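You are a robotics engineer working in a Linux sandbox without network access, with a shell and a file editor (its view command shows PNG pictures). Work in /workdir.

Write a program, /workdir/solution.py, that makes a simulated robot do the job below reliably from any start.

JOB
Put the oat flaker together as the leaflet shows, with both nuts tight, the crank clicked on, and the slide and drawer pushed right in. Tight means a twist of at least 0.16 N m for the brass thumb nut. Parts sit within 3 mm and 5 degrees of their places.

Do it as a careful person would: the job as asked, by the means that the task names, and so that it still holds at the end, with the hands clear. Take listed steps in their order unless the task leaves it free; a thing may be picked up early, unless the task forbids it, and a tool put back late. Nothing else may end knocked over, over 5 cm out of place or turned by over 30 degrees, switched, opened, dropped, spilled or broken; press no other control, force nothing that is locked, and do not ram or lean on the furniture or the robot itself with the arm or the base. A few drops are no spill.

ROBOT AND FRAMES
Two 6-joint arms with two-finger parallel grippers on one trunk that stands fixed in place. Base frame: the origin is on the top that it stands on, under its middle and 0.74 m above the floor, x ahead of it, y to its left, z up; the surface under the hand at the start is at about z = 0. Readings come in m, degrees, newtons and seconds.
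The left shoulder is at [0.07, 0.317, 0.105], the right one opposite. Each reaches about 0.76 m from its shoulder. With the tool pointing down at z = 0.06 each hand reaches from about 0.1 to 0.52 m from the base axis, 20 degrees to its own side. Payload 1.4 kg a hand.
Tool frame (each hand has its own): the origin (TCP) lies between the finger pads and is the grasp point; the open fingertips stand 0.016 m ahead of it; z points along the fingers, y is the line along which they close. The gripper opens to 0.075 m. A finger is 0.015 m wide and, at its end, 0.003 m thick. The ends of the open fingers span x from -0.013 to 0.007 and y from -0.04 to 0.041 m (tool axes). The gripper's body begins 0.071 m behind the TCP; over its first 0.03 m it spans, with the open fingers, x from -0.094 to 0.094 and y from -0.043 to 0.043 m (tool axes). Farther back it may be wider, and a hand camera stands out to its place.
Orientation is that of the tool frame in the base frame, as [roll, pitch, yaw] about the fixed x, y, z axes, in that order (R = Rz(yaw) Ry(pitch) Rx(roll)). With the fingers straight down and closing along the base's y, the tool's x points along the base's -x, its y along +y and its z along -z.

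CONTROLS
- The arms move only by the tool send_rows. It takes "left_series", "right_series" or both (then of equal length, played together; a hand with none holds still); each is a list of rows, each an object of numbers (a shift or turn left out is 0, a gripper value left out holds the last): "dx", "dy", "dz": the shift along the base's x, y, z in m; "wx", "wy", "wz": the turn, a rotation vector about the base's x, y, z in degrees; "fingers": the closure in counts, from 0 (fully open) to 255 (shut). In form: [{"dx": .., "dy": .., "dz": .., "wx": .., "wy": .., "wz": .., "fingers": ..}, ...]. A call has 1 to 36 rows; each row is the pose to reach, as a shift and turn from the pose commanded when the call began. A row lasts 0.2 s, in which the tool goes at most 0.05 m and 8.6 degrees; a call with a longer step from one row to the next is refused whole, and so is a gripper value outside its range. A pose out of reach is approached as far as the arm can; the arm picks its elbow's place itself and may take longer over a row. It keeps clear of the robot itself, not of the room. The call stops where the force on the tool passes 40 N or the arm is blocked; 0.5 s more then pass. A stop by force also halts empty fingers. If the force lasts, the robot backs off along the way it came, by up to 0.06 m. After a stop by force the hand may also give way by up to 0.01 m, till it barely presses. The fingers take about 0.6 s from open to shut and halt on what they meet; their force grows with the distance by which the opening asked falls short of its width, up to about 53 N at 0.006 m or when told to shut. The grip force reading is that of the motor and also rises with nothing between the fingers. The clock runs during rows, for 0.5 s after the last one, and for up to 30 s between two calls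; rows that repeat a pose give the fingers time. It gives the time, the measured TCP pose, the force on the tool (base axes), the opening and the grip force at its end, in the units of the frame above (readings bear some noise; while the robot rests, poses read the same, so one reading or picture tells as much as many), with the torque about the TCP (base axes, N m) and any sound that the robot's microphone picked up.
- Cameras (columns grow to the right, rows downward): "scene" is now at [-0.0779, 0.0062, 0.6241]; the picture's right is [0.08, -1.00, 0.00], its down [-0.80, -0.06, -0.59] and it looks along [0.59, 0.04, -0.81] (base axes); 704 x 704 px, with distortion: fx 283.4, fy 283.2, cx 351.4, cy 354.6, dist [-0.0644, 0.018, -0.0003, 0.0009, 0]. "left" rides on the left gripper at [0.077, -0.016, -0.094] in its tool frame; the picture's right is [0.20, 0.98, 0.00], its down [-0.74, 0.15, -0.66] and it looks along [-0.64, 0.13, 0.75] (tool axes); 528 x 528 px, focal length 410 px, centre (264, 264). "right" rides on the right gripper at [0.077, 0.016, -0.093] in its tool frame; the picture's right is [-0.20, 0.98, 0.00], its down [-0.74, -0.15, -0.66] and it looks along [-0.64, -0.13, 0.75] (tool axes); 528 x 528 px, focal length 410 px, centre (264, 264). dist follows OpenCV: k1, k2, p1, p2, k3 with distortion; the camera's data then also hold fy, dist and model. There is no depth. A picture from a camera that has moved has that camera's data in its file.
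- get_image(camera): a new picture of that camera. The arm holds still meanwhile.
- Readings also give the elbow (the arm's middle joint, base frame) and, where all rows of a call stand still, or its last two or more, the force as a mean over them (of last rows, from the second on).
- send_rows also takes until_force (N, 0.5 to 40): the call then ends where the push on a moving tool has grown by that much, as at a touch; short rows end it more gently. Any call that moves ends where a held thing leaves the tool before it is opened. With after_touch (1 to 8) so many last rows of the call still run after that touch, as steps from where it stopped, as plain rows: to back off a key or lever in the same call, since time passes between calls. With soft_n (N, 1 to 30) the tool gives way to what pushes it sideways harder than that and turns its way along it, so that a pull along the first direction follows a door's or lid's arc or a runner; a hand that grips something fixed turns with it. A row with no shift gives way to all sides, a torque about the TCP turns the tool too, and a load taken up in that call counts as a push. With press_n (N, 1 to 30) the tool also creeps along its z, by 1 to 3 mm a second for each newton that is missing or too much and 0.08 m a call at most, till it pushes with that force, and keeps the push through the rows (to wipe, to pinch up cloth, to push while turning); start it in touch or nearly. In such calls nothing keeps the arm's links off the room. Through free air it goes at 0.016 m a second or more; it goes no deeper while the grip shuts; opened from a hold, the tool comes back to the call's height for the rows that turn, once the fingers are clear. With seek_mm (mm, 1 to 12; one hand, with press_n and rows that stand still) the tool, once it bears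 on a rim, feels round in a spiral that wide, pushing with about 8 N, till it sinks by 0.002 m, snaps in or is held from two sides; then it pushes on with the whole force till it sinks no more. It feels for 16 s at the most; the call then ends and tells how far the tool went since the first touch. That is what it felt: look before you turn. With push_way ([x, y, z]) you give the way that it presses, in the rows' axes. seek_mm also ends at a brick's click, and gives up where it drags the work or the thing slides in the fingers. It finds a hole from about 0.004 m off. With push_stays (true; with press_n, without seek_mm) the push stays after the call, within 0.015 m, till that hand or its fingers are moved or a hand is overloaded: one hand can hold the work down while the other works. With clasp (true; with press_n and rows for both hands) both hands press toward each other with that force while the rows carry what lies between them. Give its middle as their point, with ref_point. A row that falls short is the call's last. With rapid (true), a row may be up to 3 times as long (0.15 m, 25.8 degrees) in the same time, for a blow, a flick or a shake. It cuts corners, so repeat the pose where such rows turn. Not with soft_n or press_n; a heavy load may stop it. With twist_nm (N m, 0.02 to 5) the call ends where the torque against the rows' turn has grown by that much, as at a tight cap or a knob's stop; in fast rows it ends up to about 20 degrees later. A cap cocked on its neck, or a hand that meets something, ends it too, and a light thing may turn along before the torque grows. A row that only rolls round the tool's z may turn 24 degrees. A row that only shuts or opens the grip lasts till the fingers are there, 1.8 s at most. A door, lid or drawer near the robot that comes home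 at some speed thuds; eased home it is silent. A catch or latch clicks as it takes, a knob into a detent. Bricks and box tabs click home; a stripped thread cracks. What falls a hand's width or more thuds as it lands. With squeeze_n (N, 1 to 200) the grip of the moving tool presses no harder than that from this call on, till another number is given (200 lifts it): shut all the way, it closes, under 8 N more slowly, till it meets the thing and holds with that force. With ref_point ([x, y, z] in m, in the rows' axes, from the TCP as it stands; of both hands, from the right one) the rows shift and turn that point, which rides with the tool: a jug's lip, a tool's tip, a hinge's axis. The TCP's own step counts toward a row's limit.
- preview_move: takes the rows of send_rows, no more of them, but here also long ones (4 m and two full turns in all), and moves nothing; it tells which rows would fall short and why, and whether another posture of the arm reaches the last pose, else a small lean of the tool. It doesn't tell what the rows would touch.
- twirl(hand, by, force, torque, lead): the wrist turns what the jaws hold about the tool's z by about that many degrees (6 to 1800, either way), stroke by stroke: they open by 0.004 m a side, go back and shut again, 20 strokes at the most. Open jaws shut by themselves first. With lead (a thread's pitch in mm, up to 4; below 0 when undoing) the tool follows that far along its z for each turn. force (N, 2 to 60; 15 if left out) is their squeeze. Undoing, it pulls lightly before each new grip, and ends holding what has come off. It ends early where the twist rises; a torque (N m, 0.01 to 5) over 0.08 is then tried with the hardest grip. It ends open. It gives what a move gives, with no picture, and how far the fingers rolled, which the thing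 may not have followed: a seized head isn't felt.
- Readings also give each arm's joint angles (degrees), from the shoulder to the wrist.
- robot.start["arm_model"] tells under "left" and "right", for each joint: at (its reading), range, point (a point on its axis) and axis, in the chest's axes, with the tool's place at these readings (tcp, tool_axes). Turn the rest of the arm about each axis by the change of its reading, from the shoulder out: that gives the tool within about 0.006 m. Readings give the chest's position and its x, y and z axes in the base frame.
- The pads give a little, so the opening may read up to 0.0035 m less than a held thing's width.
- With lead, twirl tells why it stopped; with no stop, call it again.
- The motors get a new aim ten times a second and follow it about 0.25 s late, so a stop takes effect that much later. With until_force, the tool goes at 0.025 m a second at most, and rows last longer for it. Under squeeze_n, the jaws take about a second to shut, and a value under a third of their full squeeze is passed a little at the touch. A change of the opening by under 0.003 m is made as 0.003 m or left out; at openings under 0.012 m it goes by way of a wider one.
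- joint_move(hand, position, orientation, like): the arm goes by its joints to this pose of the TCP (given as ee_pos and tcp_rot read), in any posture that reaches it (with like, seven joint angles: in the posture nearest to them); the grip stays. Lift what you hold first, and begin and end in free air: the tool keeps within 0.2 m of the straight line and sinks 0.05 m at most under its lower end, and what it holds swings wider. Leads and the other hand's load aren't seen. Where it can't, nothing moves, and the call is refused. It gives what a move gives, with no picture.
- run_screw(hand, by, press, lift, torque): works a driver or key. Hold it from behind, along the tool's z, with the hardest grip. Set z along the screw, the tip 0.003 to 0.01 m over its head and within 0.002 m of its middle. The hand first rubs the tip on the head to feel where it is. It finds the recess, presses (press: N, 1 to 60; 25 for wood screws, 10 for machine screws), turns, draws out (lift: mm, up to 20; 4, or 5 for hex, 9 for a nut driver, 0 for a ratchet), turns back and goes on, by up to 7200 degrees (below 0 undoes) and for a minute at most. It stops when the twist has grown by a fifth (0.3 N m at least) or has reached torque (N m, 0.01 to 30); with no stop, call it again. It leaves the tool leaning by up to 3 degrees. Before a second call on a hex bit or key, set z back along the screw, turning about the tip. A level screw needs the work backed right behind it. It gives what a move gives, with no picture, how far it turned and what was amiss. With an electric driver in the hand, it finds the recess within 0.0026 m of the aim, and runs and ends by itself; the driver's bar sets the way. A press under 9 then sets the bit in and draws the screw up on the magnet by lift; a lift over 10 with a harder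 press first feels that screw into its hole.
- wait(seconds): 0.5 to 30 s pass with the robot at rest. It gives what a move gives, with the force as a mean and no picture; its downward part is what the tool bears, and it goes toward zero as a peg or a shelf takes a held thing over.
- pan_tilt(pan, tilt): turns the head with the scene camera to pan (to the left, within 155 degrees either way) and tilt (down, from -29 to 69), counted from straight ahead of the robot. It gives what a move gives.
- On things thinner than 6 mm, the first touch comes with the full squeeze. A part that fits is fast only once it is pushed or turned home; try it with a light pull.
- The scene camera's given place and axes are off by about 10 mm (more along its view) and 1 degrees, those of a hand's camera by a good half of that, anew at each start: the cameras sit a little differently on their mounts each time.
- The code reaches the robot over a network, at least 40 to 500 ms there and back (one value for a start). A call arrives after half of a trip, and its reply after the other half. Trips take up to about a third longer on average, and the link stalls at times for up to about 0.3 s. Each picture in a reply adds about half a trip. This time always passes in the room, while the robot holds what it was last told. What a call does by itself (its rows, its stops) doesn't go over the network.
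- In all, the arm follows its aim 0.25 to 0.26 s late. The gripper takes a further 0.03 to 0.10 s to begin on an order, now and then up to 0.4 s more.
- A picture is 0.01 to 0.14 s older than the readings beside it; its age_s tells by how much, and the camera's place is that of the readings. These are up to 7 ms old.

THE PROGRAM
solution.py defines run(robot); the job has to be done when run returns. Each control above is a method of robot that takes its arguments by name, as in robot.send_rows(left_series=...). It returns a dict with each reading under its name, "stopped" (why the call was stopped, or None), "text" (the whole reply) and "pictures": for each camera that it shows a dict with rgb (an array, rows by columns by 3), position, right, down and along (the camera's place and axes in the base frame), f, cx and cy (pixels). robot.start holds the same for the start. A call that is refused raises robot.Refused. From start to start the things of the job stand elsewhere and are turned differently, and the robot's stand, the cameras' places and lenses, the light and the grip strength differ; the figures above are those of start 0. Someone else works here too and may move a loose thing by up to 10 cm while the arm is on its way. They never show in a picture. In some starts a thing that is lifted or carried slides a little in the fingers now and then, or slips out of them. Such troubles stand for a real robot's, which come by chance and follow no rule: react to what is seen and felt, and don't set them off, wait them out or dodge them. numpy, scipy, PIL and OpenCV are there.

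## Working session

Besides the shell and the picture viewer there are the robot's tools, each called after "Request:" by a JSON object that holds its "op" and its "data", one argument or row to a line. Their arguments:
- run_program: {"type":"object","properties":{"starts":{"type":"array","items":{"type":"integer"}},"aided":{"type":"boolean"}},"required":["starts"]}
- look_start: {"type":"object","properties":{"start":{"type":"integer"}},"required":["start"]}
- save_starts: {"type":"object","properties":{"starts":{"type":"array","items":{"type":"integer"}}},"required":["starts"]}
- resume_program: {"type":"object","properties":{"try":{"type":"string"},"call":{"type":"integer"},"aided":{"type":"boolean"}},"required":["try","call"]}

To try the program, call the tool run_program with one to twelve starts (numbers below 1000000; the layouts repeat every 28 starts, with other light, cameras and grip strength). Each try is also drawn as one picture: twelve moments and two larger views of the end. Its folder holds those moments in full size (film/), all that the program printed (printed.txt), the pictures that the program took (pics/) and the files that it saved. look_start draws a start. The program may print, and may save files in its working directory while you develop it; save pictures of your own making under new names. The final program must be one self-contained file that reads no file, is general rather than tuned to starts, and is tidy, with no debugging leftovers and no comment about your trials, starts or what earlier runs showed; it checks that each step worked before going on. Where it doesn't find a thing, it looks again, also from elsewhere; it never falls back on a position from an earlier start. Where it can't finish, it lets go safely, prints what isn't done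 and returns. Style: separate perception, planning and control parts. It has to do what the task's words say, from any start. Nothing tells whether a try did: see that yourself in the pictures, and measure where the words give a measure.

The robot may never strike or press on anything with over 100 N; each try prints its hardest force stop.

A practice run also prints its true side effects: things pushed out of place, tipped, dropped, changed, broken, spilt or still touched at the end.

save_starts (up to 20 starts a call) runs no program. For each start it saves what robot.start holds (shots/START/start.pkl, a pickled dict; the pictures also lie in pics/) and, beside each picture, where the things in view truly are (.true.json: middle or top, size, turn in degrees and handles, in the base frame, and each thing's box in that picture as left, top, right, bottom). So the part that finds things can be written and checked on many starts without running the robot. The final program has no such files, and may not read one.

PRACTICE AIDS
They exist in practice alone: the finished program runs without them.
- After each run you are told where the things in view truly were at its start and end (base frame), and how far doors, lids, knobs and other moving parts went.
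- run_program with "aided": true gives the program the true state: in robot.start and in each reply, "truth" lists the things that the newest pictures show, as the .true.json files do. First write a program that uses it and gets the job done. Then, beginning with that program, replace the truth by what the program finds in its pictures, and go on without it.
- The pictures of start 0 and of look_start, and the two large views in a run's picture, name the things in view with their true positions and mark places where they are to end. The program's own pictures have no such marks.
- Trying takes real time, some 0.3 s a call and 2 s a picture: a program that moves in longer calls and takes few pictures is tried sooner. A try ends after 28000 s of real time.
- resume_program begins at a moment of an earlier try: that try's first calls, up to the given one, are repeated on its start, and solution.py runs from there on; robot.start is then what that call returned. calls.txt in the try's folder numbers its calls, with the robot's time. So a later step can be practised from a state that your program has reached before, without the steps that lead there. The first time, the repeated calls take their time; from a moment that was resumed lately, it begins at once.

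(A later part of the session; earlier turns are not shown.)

```bash
cd /workdir; wc -l src/*.py dev/*.py; cat dev/exp1.py
```

```text
    90 src/a_geometry.py
   127 src/b_shapes.py
   141 src/c_parts.py
    81 src/d_kinematics.py
   166 src/e_world.py
   233 src/f_vision.py
   235 src/g_perception.py
   166 src/g_survey.py
   331 src/h_planning.py
   115 src/h_seats.py
   134 src/i_control.py
   178 src/j_skills.py
   129 src/k_handling.py
    65 src/l_fastening.py
    31 dev/basic.py
    29 dev/calrun.py
    16 dev/crop.py
    12 dev/exp1.py
    40 dev/exp2.py
    10 dev/exp3.py
    39 dev/feas.py
    91 dev/fitlab.py
    68 dev/harness.py
    22 dev/inv.py
    42 dev/kin.py
    62 dev/lab.py
    10 dev/lag.py
     8 dev/logs.py
    16 dev/main1.py
    14 dev/ov.py
    45 dev/scale.py
    23 dev/scale2.py
    22 dev/seg.py
    23 dev/selfc.py
    14 dev/sheet.py
    40 dev/survey.py
     9 dev/tri.py
    25 dev/why.py
  2902 total
exec(open('/workdir/dev/harness.py').read())
def run(robot):
    robot=spy(robot); s=restore('/workdir/runs/023_start16/ck0357.pkl',Fastening); w=s.world; F=w.frame.place
    try:
        for side in [-1]:
            th=s.next_loose('nut'); seat=s.fetch(th,nut_seats(F,side)); a=th.holder
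            s.start_thread(th,seat); s.let_go(th,seat); th.place=seat.place; th.fitted=True; checkpoint(s,'nut on')
            s.screw_down(th,seat); s.inspect(th,seat,a); checkpoint(s,'nut')
        c=s.next_loose('crank'); s.locate(c)
        keep(s.look(s.left,c.place[:3,3],0.13,20,-80,[c]),'bore')
        keep(s.look(s.right,apply(F,[-.0155,-.092,.1175]),0.12,20,80,w.things),'axle')
    except Exception: log(traceback.format_exc())
```

```bash
cd /workdir; cat src/a_geometry.py src/b_shapes.py src/c_parts.py
```

```text
import collections
import functools
import itertools

import cv2
import numpy as np
from scipy import ndimage
from scipy.optimize import least_squares
from scipy.sparse.csgraph import dijkstra
from scipy.spatial import ConvexHull, cKDTree
from scipy.spatial.transform import Rotation

# =====================================================================================
# Geometry.  Poses are 4x4 matrices, lengths are metres and angles are degrees.
# =====================================================================================

MM = 0.001
X, Y, Z = np.eye(3)


def pose(position=(0, 0, 0), rotation=None):
    T = np.eye(4)
    T[:3, 3] = position
    if rotation is not None:
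        T[:3, :3] = rotation
    return T


def shift(x=0.0, y=0.0, z=0.0):
    return pose((x, y, z))


def turn(axis, degrees):
    return pose(rotation=cv2.Rodrigues(np.asarray(axis, float) * np.radians(degrees))[0])


def flat_pose(x, y, yaw, z=0.0):
    return shift(x, y, z) @ turn(Z, yaw)


def inverse(T):
    return pose(-T[:3, :3].T @ T[:3, 3], T[:3, :3].T)


def apply(T, points):
    return np.asarray(points, float) @ T[:3, :3].T + T[:3, 3]


def yaw_of(T):
    return np.degrees(np.arctan2(T[1, 0], T[0, 0]))


def wrap(angle, period=360.0):
    return (angle + period / 2) % period - period / 2


def norm(v):
    return float(np.linalg.norm(v))


def unit(v):
    return np.asarray(v, float) / max(norm(v), 1e-12)


def rotation_vector(R):
    return np.degrees(Rotation.from_matrix(R[:3, :3]).as_rotvec())


def difference(A, B):
    """Shift and rotation vector that take pose A to pose B, in the axes they are given in."""
    return np.r_[B[:3, 3] - A[:3, 3], rotation_vector(B[:3, :3] @ A[:3, :3].T)]


def displaced(T, step):
    """Pose T after a shift and a turn about its own origin, as given by difference()."""
    return pose(T[:3, 3] + step[:3], turn(step[3:], 1.0)[:3, :3] @ T[:3, :3])


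def lifted(T, height):
    return shift(z=height) @ T


def between(A, B, step=0.01, step_angle=3.0):
    """Poses on the straight way from A to B, without A."""
    d = difference(A, B)
    n = max(1, int(np.ceil(max(norm(d[:3]) / step, norm(d[3:]) / step_angle))))
    return [displaced(A, d * i / n) for i in range(1, n + 1)]


FINGERS_DOWN = turn(Y, 180)
# =====================================================================================
# Shapes: unions of convex solids, with the points on their edges that a camera can see
# =====================================================================================


class Solid:
    """Convex hull of points given in millimetres.  Shallow creases count only as outlines."""

    def __init__(self, points, weight=1.0):
        self.points = np.array(points, float) * MM
        self.weight = weight
        hull = ConvexHull(self.points)
        self.planes = hull.equations[np.unique(np.round(hull.equations, 7), axis=0, return_index=True)[1]]
        self.edges = []
        for i, (corners, neighbours) in enumerate(zip(hull.simplices, hull.neighbors)):
            for k, j in enumerate(neighbours):
                normals = hull.equations[[i, j], :3]
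                if i < j and normals[0] @ normals[1] < 0.99999:
                    self.edges.append((*self.points[np.delete(corners, k)], *normals))


def block(xs, ys, zs, weight=1.0):
    return Solid(list(itertools.product(xs, ys, zs)), weight)


def ring(axis, middle, radius, level, sides=28):
    """Corners of a circle around a line along the given axis (0, 1 or 2)."""
    angles = np.arange(sides) * 2 * np.pi / sides
    flat = np.array(middle) + radius * np.stack([np.cos(angles), np.sin(angles)], 1)
    return np.insert(flat, axis, level, axis=1)


def lathed(axis, middle, profile, weight=1.0, sides=28):
    """Solid of revolution; the profile lists (place along the axis, radius)."""
    return Solid(np.vstack([ring(axis, middle, radius, level, sides) for level, radius in profile]), weight)


def rod(axis, middle, radius, ends, weight=1.0, sides=28):
    return lathed(axis, middle, [(end, radius) for end in ends], weight, sides)


class Shape:
    """Solids, plus lines drawn on them, sampled into edge points."""

    def __init__(self, solids, lines=(), spacing=0.002, clear=False):
        self.solids, self.clear = solids, clear
        corners = np.vstack([s.points for s in solids])
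        self.low, self.high = corners.min(0), corners.max(0)
        self.middle = (self.low + self.high) / 2
        self.radius = np.linalg.norm(corners - self.middle, axis=1).max()
        self.planes = np.vstack([s.planes for s in solids])
        self.first_plane = np.cumsum([0] + [len(s.planes) for s in solids[:-1]])
        self.boxes = np.array([(s.points.min(0), s.points.max(0)) for s in solids])
        self.corners = corners
        edges = [(*edge, s.weight) for s in solids for edge in s.edges if s.weight > 0]
        for line in lines:
            line = np.array(line, float) * MM
            edges += [(a, b, 0 * X, 0 * X, 1.0) for a, b in zip(line, line[1:])]
        rows = []
        for a, b, n1, n2, weight in edges:
            n = max(1, int(round(norm(b - a) / spacing)))
            share = weight * min(1.0, norm(b - a) / n / spacing)
            rows += [np.r_[a + (b - a) * (i + 0.5) / n, unit(b - a), n1, n2, share] for i in range(n)]
        rows = np.array(rows).reshape(-1, 13)
        rows = rows[self._on_crease(rows[:, :3], rows[:, 3:6], rows[:, 6:9], rows[:, 9:12])]
        self.points, self.tangents, self.weights = rows[:, :3], rows[:, 3:6], rows[:, 12]
        self.normals = rows[:, 6:12].reshape(-1, 2, 3)
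        self.smooth = (self.normals[:, 0] * self.normals[:, 1]).sum(1) > 0.92

    def depth(self, points):
        """Roughly how far outside the shape the points are; negative inside."""
        heights = points @ self.planes[:, :3].T + self.planes[:, 3]
        return np.maximum.reduceat(heights, self.first_plane, axis=1).min(1)

    def distance(self, points):
        """Like depth, but close to the true distance off edges and corners too."""
        heights = np.maximum.reduceat(points @ self.planes[:, :3].T + self.planes[:, 3], self.first_plane, axis=1)
        beyond = np.maximum(np.maximum(self.boxes[:, 0] - points[:, None], points[:, None] - self.boxes[:, 1]), 0)
        return np.where(heights > 0, np.maximum(heights, np.sqrt((beyond * beyond).sum(2))), heights).min(1)

    def spheres(self):
        """Rows of x, y, z, radius that stand for the shape when it is carried."""
        points = np.vstack([self.corners, self.points])
        cells = np.round(points / np.clip(self.radius / 5, 0.008, 0.018))
        points = points[np.unique(cells, axis=0, return_index=True)[1]]
        return np.c_[points, np.zeros(len(points))]

    def _on_crease(self, points, tangents, n1, n2):
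        """Drops the edge points that are buried, or that lie on a flat joint of two solids."""
        if len(points) == 0:
            return np.zeros(0, bool)
        across = np.cross(tangents, n1)
        angles = (np.arange(24) + 0.37) * np.pi / 12
        filled = sum(self.depth(points + 5e-5 * (np.cos(a) * n1 + np.sin(a) * across)) < 0 for a in angles)
        shallow = (n1 * n2).sum(1) > 0.92
        return (filled < 24) & ((filled != 12) | shallow) | (np.abs(n1).sum(1) == 0)

    def hides(self, eye, points, grow=0.0):
        """Which of the points are behind the shape as seen from the eye, both in its own frame."""
        rays = points - eye
        length = np.linalg.norm(rays, axis=1)
        to_middle = self.middle - eye
        along = rays @ to_middle / length
        near = (to_middle @ to_middle - along ** 2 < (self.radius + grow) ** 2) & (length > along - self.radius)
        hidden = np.zeros(len(points), bool)
        if near.any():
            height = self.planes[:, :3] @ eye + self.planes[:, 3] - grow + 4e-5
            slope = (rays[near] / length[near, None]) @ self.planes[:, :3].T
            reach = -height / np.where(np.abs(slope) < 1e-9, 1e-9, slope)
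            enter = np.maximum.reduceat(np.where(slope <= -1e-9, reach, 0), self.first_plane, axis=1)
            leave = np.minimum.reduceat(np.where(slope > -1e-9, reach, 9), self.first_plane, axis=1)
            hidden[near] = ((enter < leave) & (enter < length[near, None] - 3e-4)).any(1)
        return hidden

    def seen_from(self, eye):
        """Indices of the edge points that the shape itself leaves visible from the eye."""
        facing = np.einsum("nkj,nj->nk", self.normals, eye - self.points) > 0
        drawn = ~self.normals.any(axis=(1, 2))
        index = np.flatnonzero(np.where(self.smooth, facing[:, 0] != facing[:, 1], facing.any(1) | drawn))
        return index[~self.hides(eye, self.points[index])]


def merged(members):
    """One shape out of pairs of a shape and its pose."""
    return Shape([Solid(apply(T, solid.points) / MM, solid.weight) for shape, T in members for solid in shape.solids],
                 spacing=0.003)
# =====================================================================================
# The things, in millimetres.  Each is drawn as it sits in the flaker: x to the back, y to the left.
# =====================================================================================

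BOTH = (1, -1)
CHEEK_TOP, STUD_TOP, STUD_Y, SLOT_X, GROOVE_X = 130.5, 157.6, 51.3, 15.55, 38.15
SLOT_FLOOR, GROOVE_FLOOR, BASE_TOP, CHEEK_IN, CHEEK_OUT, CHEEK_END = 107.9, 78.8, 17.8, 39.35, 63.15, 50.0


def circle(axis, middle, radius, level):
    corners = ring(axis, middle, radius, level)
    return np.vstack([corners, corners[:1]])


def knob(axis, middle, radius, start, end):
    edge = np.sign(end - start)
    return lathed(axis, middle, [(start, radius - 3), (start + edge, radius - 1), (start + 3 * edge, radius),
                                 (end - 3 * edge, radius), (end - edge, radius - 1), (end, radius - 3)], 0.3, 20)


def frame_shape():
    solids = [block((-75.3, 59.6), (-75.3, 75.3), (1.5, BASE_TOP)),
              block((41.8, CHEEK_END), (-CHEEK_IN, CHEEK_IN), (BASE_TOP, 76.1)), block((-3, 23), (-101, 101), (0, 7), 0)]
    for side in BOTH:
        ys, upper = (CHEEK_IN * side, CHEEK_OUT * side), (GROOVE_FLOOR, CHEEK_TOP)
        solids += [block((-CHEEK_END, CHEEK_END), ys, (BASE_TOP, GROOVE_FLOOR)),
                   block((-24.1, 24.1), ys, (GROOVE_FLOOR, SLOT_FLOOR)), block((-7, 7), ys, (SLOT_FLOOR, CHEEK_TOP)),
                   rod(2, (0, side * STUD_Y), 2.8, (CHEEK_TOP, STUD_TOP), 0.7, 18)]
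        for end in BOTH:
            solids += [block((24.1 * end, 35.8 * end), ys, upper), block((40.5 * end, CHEEK_END * end), ys, upper),
                       block((35.8 * end, 40.5 * end), (44.3 * side, CHEEK_OUT * side), upper)]
    return Shape(solids, spacing=0.0025)


def bush_shape():
    solids = [block((-4.7, 4.7), (-15.4, 15.4), (0.3, 5.6), 0.6)]
    for side in BOTH:
        solids.append(block((4.7 * side, 8 * side), (-15.4, 15.4), (0.3, 21.4)))
        solids += [block((8 * side, 10.85 * side), (13 * end, 15.4 * end), (0.3, 21.4)) for end in BOTH]
    return Shape(solids, spacing=0.001)


def roller_shape(right_end, *collar):
    drum = lathed(1, (0, 0), [(-34, 14), (-33, 15), (33, 15), (34, 14)], 0.6)
    return Shape([drum, rod(1, (0, 0), 4, (-right_end, 80), sides=18), *collar], spacing=0.0015)


def clamp_shape():
    feet = [block((end * SLOT_X - 3.3, end * SLOT_X + 3.3), (-8.1, 8.1), (-7.5, 0)) for end in BOTH]
    return Shape([block((-31, 31), (-12, 12), (0, 17)), *feet], [circle(2, (0, 0), 3.5, 17)], 0.001)


def crank_shape():
    grip = lathed(1, (0, -72), [(-18, 7), (-22, 9.1), (-67, 9.1), (-71, 7)], 0.7, 20)
    return Shape([rod(1, (0, 0), 10, (-18, 0)), block((-6.5, 6.5), (-18, -13), (-77, 0)), grip], spacing=0.0012)


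def hopper_shape():
    solids = [block((-40, 40), (-36.6, 36.6), (0, 38.7))]
    solids += [block((32 * end, 35.5 * end), (-33, 33), (-5, 0), 0) for end in BOTH]
    sections = ((40, 36.6, 38.7), (17, 31, 38.7), (60, 60, 93), (54.4, 54.4, 93))
    for side in BOTH:
        wall = (54.4 * side, 60 * side)
        solids += [block(wall, (-60, 60), (93, 107)), block((-54.4, 54.4), wall, (93, 107)),
                   Solid([(x * side, y * end, z) for x, y, z in sections for end in BOTH]),
                   Solid([(x * end, y * side, z) for x, y, z in sections for end in BOTH])]
    return Shape(solids, [[(-40, 26, 19), (-40, -26, 19), (-40, -26, 23.7), (-40, 26, 23.7), (-40, 26, 19)]])


def slide_shape():
    top = [(0, 14.4, 3.5), (0, 25.5, 3.5), (78, 25.5, 3.5), (78, -25.5, 3.5), (0, -25.5, 3.5), (0, -14.4, 3.5)]
    return Shape([block((0, 78), (-25.5, 25.5), (0, 3.5), 0), block((-15.3, 0), (-14.4, 14.4), (0, 17.5))], [top], 0.0012)


def drawer_shape():
    solids = [block((0, 91.2), (-38.3, 38.3), (0, 4)), block((-7.2, 0), (-46, 46), (0, 56.7))]
    solids += [block((0, 91.2), (38.3 * side, 33.7 * side), (4, 51.4)) for side in BOTH]
    solids += [block(xs, (-33.7, 33.7), (4, 51.4)) for xs in ((0, 4.6), (86.6, 91.2))]
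    return Shape(solids + [rod(0, (0, 30), 4.8, (-7.2, -18.2), 0.5, 18), knob(0, (0, 30), 11, -18.2, -29.5)])


def lid_shape():
    return Shape([block((-61, 61), (-61, 61), (0, 6)), block((-53, 53), (-53, 53), (-5, 0), 0),
                  rod(2, (0, 0), 5.8, (6, 24), 0.5, 18), knob(2, (0, 0), 12.2, 24, 33.5)])


def rest_shape():
    bars = [block((-47, 47), (side * 46, side * 58), (0, 24), 0.5) for side in BOTH]
    return Shape(bars + [block((-12, 12), (-46, 46), (0, 4.2), 0.3)])


def leaflet_shape():
    board = [(x + thickness, y, z) for x, z in ((0, 0), (137, 264)) for y in (-211, 211) for thickness in (0, 2)]
    return Shape([Solid(board), block((2, 190), (-211, 211), (0, 3), 0)], spacing=0.006)


FRAME, BUSH, CLAMP, CRANK = frame_shape(), bush_shape(), clamp_shape(), crank_shape()
HOPPER, SLIDE, DRAWER, LID, REST = hopper_shape(), slide_shape(), drawer_shape(), lid_shape(), rest_shape()
SHORT_ROLLER = roller_shape(80)
LONG_ROLLER = roller_shape(92, rod(1, (0, 0), 8, (-80, -72), 1.5))
LEAFLET, BOWL = leaflet_shape(), Shape([lathed(2, (0, 0), [(0, 35), (35, 72), (74, 95)])], spacing=0.004)
GUARD = Shape([block((-1.9, 1.9), (-43.5, 43.5), (0, 60))], spacing=0.0015, clear=True)
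GUARD_BLOCK = Shape([block((-38, 38), (-30, 30), (0, 17.7))])
NUT = Shape([rod(2, (0, 0), 11.9, (0, 16))], [circle(2, (0, 0), 4.1, z) for z in (0, 16)], 0.001)

FINGER_OUTLINE = np.array([(-57.9, 2.86, -43.8), (-16.65, 0.05, 1.85), (-4.2, 0.05, 15.6), (6.1, 0.05, 15.65),
                           (6.85, 2.7, 16), (7, 7.55, -11.6), (7.1, 22.9, -48.8)])


@functools.lru_cache(maxsize=None)
def hand_shape(opening_mm):
    """The fingers and the gripper's body in the tool frame; they only hide other things."""
    knee = [(-28, 1, -11.6), (-28, 7.5, -11.6), (7, 0.5, -11.6), FINGER_OUTLINE[5]]
    blade = [*FINGER_OUTLINE[1:5], (-4.2, 2.7, 15.6), *knee]
    root = [(7.2, 30, -68), (7.2, 2.5, -68), (-85, 3, -68), (-85, 26, -68), *knee]
    solids = [Solid((np.array(points) + [0, opening_mm / 2, 0]) * [1, side, 1], 0)
              for points in (blade, root) for side in BOTH]
    return Shape(solids + [block((-97, 8), (-48, 48), (-92, -66), 0), rod(2, (-44, 0), 32, (-92, -180), 0, 8)])


def outline_shape(opening_mm):
    """The outline of the fingers as the hand's own camera sees it."""
    lines = [(FINGER_OUTLINE + [0, opening_mm / 2, 0]) * [1, side, 1] for side in BOTH]
    return Shape([block((-94, 8), (-48, 48), (-110, -100), 0)], lines, 0.001)


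FINGER_SECTIONS = [(14.2, -5.4, 3), (11, -8.4, 3.3), (7, -12, 4), (2, -16.5, 5), (-4, -22, 6), (-12, -29, 8),
                   (-22, -38, 12), (-34, -49, 17), (-48, -62, 23), (-60, -97, 25)]
BODY_SPHERES = [(x, y, -82, 20) for x in (-80, -45, -10) for y in (-26, 0, 26)] + [
    (-44, 0, -112, 34), (-44, 0, -150, 38), (10, 0, -112, 14), (35, 0, -110, 14), (60, 0, -108, 14)]


@functools.lru_cache(maxsize=None)
def hand_spheres(opening_mm, camera_y_mm):
    """Rows of x, y, z, radius that cover the hand, in the tool frame."""
    rows = BODY_SPHERES + [(87, camera_y_mm, -105, 20)]
    for z, far, thickness in FINGER_SECTIONS:
        radius = thickness / 2
        for x in np.linspace(far + radius, 7 - radius, int((7 - far - thickness) / max(4, 1.6 * radius)) + 2):
            rows += [(x, side * (opening_mm / 2 + radius), z, radius) for side in BOTH]
    return np.array(rows) * MM
```

```bash
cd /workdir; cat src/d_kinematics.py src/e_world.py
```

```text
# =====================================================================================
# Kinematics
# =====================================================================================


class Kinematics:
    """Closed-form model of one arm.  Joint rows are [base, shoulder, elbow, pitch, yaw, roll], as read.

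    Its errors are the joints' offsets (6), the mount's and the tool's displacement (6 each) and the
    sag of three joints.  Without errors it is the model that the robot itself uses.
    """

    SHOULDER = np.array([0.02, 0.105])
    UPPER, FORE, FORE_BEND, WRIST = 0.264, float(np.hypot(0.245, 0.06)), 13.761, 0.074
    TCP_FROM_WRIST = np.array([0.044, 0.0, 0.1663])
    USUAL_ERRORS = np.r_[0, 0.2, 0.2, 0.7, 0, 0, np.zeros(4), -0.5, 0, -0.0004, 0, -0.0004, np.zeros(3), 1, 1, 1]
    ERROR_SPREADS = np.r_[1.5, 0.6, 0.8, 1.3, 1.5, 1.8, [0.002] * 3, 0.4, 0.6, 0.01, [0.0012] * 3, [0.2] * 3, [0.3] * 3]

    def __init__(self, description, errors=np.zeros(21)):
        self.description, self.errors = description, errors
        self.mount = displaced(shift(*description["point"][0][:2]), errors[6:12])
        self.tool = shift(*self.TCP_FROM_WRIST) @ displaced(np.eye(4), errors[12:18])
        limits = np.array(description["range"], float)[[0, 1, 3, 4, 5, 6]]
        limits[[0, 5]] *= np.sign(description["axis"][0][2])
        self.low, self.high = limits.min(1), limits.max(1)
        self.low[4], self.high[4] = 15, 165

    def _misreading(self, q):
        a = np.radians(q)
        lean = a[:, 1:4].sum(1)
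        slant = np.cos(lean) * np.cos(a[:, 4])
        sag = np.zeros_like(q)
        sag[:, 1] = self.errors[18] * (0.37 * np.sin(a[:, 1]) + 0.27 * np.sin(a[:, 1] + a[:, 2] - 0.24))
        sag[:, 3] = self.errors[19] * 0.64 * np.sin(lean)
        sag[:, 4] = -self.errors[20] * (0.25 * slant + 0.12 * np.tanh(10 * slant))
        return self.errors[:6] + sag

    def solve(self, poses):
        """Joint angles for tool poses, and how many degrees each solution is within the limits."""
        T = inverse(self.mount) @ np.asarray(poses).reshape(-1, 4, 4) @ inverse(self.tool)
        tx, tz, wrist = T[:, :3, 0], T[:, :3, 2], T[:, :3, 3]
        azimuth = np.arctan2(wrist[:, 1], wrist[:, 0])
        out = np.stack([np.cos(azimuth), np.sin(azimuth), 0 * azimuth], 1)
        lean = np.arctan2((tz * out).sum(1), tz[:, 2]) % (2 * np.pi)
        r = np.hypot(wrist[:, 0], wrist[:, 1]) - self.WRIST * np.sin(lean) - self.SHOULDER[0]
        h = wrist[:, 2] - self.WRIST * np.cos(lean) - self.SHOULDER[1]
        cosine = (r * r + h * h - self.UPPER ** 2 - self.FORE ** 2) / (2 * self.UPPER * self.FORE)
        bend = np.arccos(np.clip(cosine, -1, 1))
        shoulder = np.arctan2(r, h) - np.arctan2(self.FORE * np.sin(bend), self.UPPER + self.FORE * np.cos(bend))
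        hinge = out * np.cos(lean)[:, None] - Z * np.sin(lean)[:, None]
        yaw = np.arccos(np.clip((tz * np.cross(Z, out)).sum(1), -1, 1))
        roll = np.arctan2((np.cross(hinge, tx) * tz).sum(1), (hinge * tx).sum(1))
        true = np.degrees(np.stack([azimuth, shoulder, bend, lean - shoulder - bend, yaw, roll], 1))
        true += [0, 0, self.FORE_BEND, -self.FORE_BEND, 0, 0]
        q = true - self._misreading(true - self.errors[:6])
        margin = np.minimum(q - self.low, self.high - q).min(1)
        return q, np.minimum(margin, (0.965 - cosine) * 100)

    def chain(self, joints):
        """Tool poses, and the shoulder, elbow, pitch joint and wrist points, for rows of joints."""
        q = np.asarray(joints, float).reshape(-1, 6)
        a = np.radians(q + self._misreading(q))
        out = np.stack([np.cos(a[:, 0]), np.sin(a[:, 0]), 0 * a[:, 0]], 1)

        def link(angle):
            return out * np.sin(angle)[:, None] + Z * np.cos(angle)[:, None]

        lean = a[:, 1:4].sum(1)
        shoulder = out * self.SHOULDER[0] + Z * self.SHOULDER[1]
        elbow = shoulder + self.UPPER * link(a[:, 1])
        pitch = elbow + self.FORE * link(a[:, 1] + a[:, 2] - np.radians(self.FORE_BEND))
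        wrist = pitch + self.WRIST * link(lean)
        tz = link(lean) * np.sin(a[:, 4:5]) + np.cross(Z, out) * np.cos(a[:, 4:5])
        hinge = link(lean + np.pi / 2)
        tx = hinge * np.cos(a[:, 5:6]) + np.cross(tz, hinge) * np.sin(a[:, 5:6])
        T = np.tile(np.eye(4), (len(a), 1, 1))
        T[:, :3] = np.stack([tx, np.cross(tz, tx), tz, wrist], 2)
        return self.mount @ T @ self.tool, apply(self.mount, np.stack([shoulder, elbow, pitch, wrist], 1))

    def tool_pose(self, joints):
        return self.chain(joints)[0][0]
# =====================================================================================
# The world: the kinds of part, the ways to hold them, and where everything is believed to be
# =====================================================================================

FINGERTIP = 0.016


def pinches(centre, closing, width, depths, cost=0.0, along=None, leans=range(-180, 180, 10)):
    """Grasps that close along one axis, with the fingertips reaching so many mm past the centre.

    Gives rows of (tool pose in the part's frame, width, cost), one for each lean about the closing
    axis, counted from the direction given as along.
    """
    closing = unit(closing)
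    if along is None:
        along = -Z if abs(closing[2]) < 0.5 else X
    rows = []
    for lean, depth, side in itertools.product(leans, depths, BOTH):
        z = turn(closing, lean)[:3, :3] @ along
        rotation = np.stack([np.cross(side * closing, z), side * closing, z], 1)
        position = np.array(centre) * MM + z * (depth * MM - FINGERTIP)
        rows.append((pose(position, rotation), width * MM, cost + 0.5 * (depths[0] - depth)))
    return rows


def turns(axis, step, period=360):
    return [turn(axis, angle) for angle in np.arange(0, period, step)]


def fingers_fit(shape, grasp, width):
    spheres = hand_spheres(int(width / MM) + 5, 0)
    return (shape.distance(apply(grasp, spheres[:, :3])) > spheres[:, 3]).all()


class Kind:
    """A sort of thing.

    lying lists the turns in which it can rest on the table, the usual one first; alike lists the turns
    that leave it looking the same; the tint is its redness and yellowness against the table's.
    What is set out facing the robot is turned from it by the angle named facing at the most.
    """

    def __init__(self, name, shape, count=1, tint=None, lying=(np.eye(4),), alike=(np.eye(4),), grasps=(), facing=180):
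        self.name, self.shape, self.count, self.tint = name, shape, count, tint
        self.alike, self.facing = list(alike), facing
        self.lying = [lifted(T, -apply(T, shape.corners)[:, 2].min()) for T in lying]
        grasps = [row for row in grasps if fingers_fit(shape, *row[:2])]
        self.grasps, self.widths, self.costs = (np.array([row[k] for row in grasps]) for k in range(3))

    def yaws(self, place, step, most=180):
        """The turns about the upright that make a difference to a thing that lies so."""
        up = place[2, :3]
        yaws = np.arange(0, 360 / sum(up @ T[:3, :3] @ up > 0.99 for T in self.alike), step)
        return yaws[np.abs(wrap(yaws)) <= most]

    def at(self, spot, yaw, lying):
        """The pose in which its middle is over a spot on the table."""
        place = turn(Z, yaw) @ lying
        return shift(*(spot - apply(place, self.shape.middle))[:2]) @ place


def roller_grasps():
    return [row for spin in turns(Y, 15) for y in (-12, 0, 12) for row in
            pinches((0, y, 0), spin[:3, 0], 30, [5], abs(y) / 6, -spin[:3, 2], range(-40, 41, 20))]


def round_grasps(height, width, depths):
    return [row for spin in turns(Z, 15, 180) for row in
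            pinches((0, 0, height), spin[:3, 0], width, depths, leans=range(-60, 61, 10))]


def hopper_grasps():
    return [row for side in turns(Z, 90) for row in
            pinches(side[:3, :3] @ [57.2, 0, 101], side[:3, 0], 5.6, [4], leans=range(-60, 61, 10))]


def drawer_grasps():
    leans = range(-60, 61, 10)
    sides = [row for side in BOTH for x, cost in ((20, 0), (45, 1)) for row in
             pinches((x, 36 * side, 40), Y, 4.6, [8], cost, leans=leans)]
    ends = [row for x, width in ((-1.3, 11.8), (88.9, 4.6)) for row in pinches((x, 0, 46), X, width, [8, 4], 1, leans=leans)]
    return sides + ends


def crank_grasps():
    return [row for side in BOTH for z in (-22, -30) for row in
            pinches((0, -15.5, z), Y, 5, [4], (z < -25) * 1.5, side * X, range(-50, 51, 10))]


HALF_TURNS = turns(Z, 180)
KINDS = {kind.name: kind for kind in (
    Kind("leaflet", LEAFLET, tint=(0.21, -0.02), facing=30), Kind("frame", FRAME, tint=(0.48, 0.22), facing=60),
    Kind("hopper", HOPPER, tint=(0.56, 0.24), grasps=hopper_grasps()),
    Kind("bowl", BOWL, tint=(0.2, -0.06), alike=turns(Z, 15)),
    Kind("drawer", DRAWER, tint=(0.54, 0.2), grasps=drawer_grasps()),
    Kind("lid", LID, tint=(0.54, 0.09), alike=turns(Z, 90), grasps=round_grasps(28.7, 24.4, [8])),
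    Kind("roller rest", REST, tint=(0.25, -0.03), facing=80), Kind("guard block", GUARD_BLOCK, tint=(0.24, -0.02), alike=HALF_TURNS),
    Kind("long roller", LONG_ROLLER, alike=turns(Y, 15), grasps=roller_grasps()),
    Kind("short roller", SHORT_ROLLER, alike=[flip @ spin for flip in HALF_TURNS for spin in turns(Y, 15)],
         grasps=roller_grasps()),
    Kind("guard", GUARD, 2, alike=HALF_TURNS, grasps=pinches((0, 0, 50), X, 3.8, [7, 4], leans=range(-60, 61, 10))),
    Kind("slide", SLIDE, tint=(0.21, -0.05), grasps=pinches((-8.5, 0, 10), Y, 28.8, [4], leans=range(-60, 61, 10))),
    Kind("clamp", CLAMP, 2, (0.22, -0.11), alike=HALF_TURNS, grasps=pinches((0, 0, 10), Y, 24, [5, 3])),
    Kind("crank", CRANK, tint=(0.42, -0.02), lying=[turn(Y, -90), turn(Y, 90)], grasps=crank_grasps(), facing=60),
    Kind("nut", NUT, 2, (0.75, 0.56), alike=turns(Z, 15), grasps=round_grasps(9, 23.8, [4])),
    Kind("bush", BUSH, 4, (1.04, 0.35), alike=HALF_TURNS,
         grasps=pinches((0, 0, 10), Y, 30.8, [5.5, 3.5]) + pinches((0, 0, 13), X, 19, [4], 4),
         lying=[np.eye(4), turn(X, 180), turn(Y, 90), turn(X, 90)]))}
STANDS = {"roller rest": (("long roller", shift(-0.0313, 0, 0.024)), ("short roller", shift(0.0313, 0, 0.024))),
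          "guard block": (("guard", shift(-0.024, 0, 0.005)), ("guard", shift(0.024, 0, 0.005)))}


class Thing:
    """One thing in the room.  While an arm holds it, its pose follows from that arm's."""

    def __init__(self, kind, place):
        self.kind, self.shape = kind, kind.shape
        self.place, self.fitted = place, False
        self.holder = self.grip = self.grasped = None

    @property
    def pose(self):
        return self.place if self.holder is None else self.holder.pose @ self.grip

    @property
    def middle(self):
        return apply(self.pose, self.shape.middle)

    @property
    def top(self):
        return apply(self.pose, self.shape.corners)[:, 2].max()


def obstacle(place, xs, ys, zs):
    return Thing(Kind("obstacle", Shape([block(xs, ys, zs, 0)])), place)


class World:
    """The frame, the other things and the two arms."""

    def __init__(self, arms):
        self.arms, self.frame, self.table, self.last_seen = arms, None, None, {}
        self.things = [obstacle(np.eye(4), (-50, 50), (-50, 50), (0, 50)),
                       obstacle(np.eye(4), (-110, 25), (-25, 25), (0, 700))]
        self.things += [obstacle(arm.nominal.mount, (-38, 38), (-102, 102), (0, 2)) for arm in arms]

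    def add(self, name, place):
        self.things.append(Thing(KINDS[name], place))
        return self.things[-1]

    def lose(self, thing):
        """Strikes a thing off that is not where it was thought to be."""
        self.last_seen[thing.kind.name] = thing.middle
        self.things.remove(thing)

    def named(self, name):
        return [thing for thing in self.things if thing.kind.name == name]

    def loose(self, name):
        return [thing for thing in self.named(name) if not thing.fitted]

    def other(self, arm):
        return self.arms[1] if arm is self.arms[0] else self.arms[0]

    def load(self, arm):
        return next((thing for thing in self.things if thing.holder is arm), None)
```

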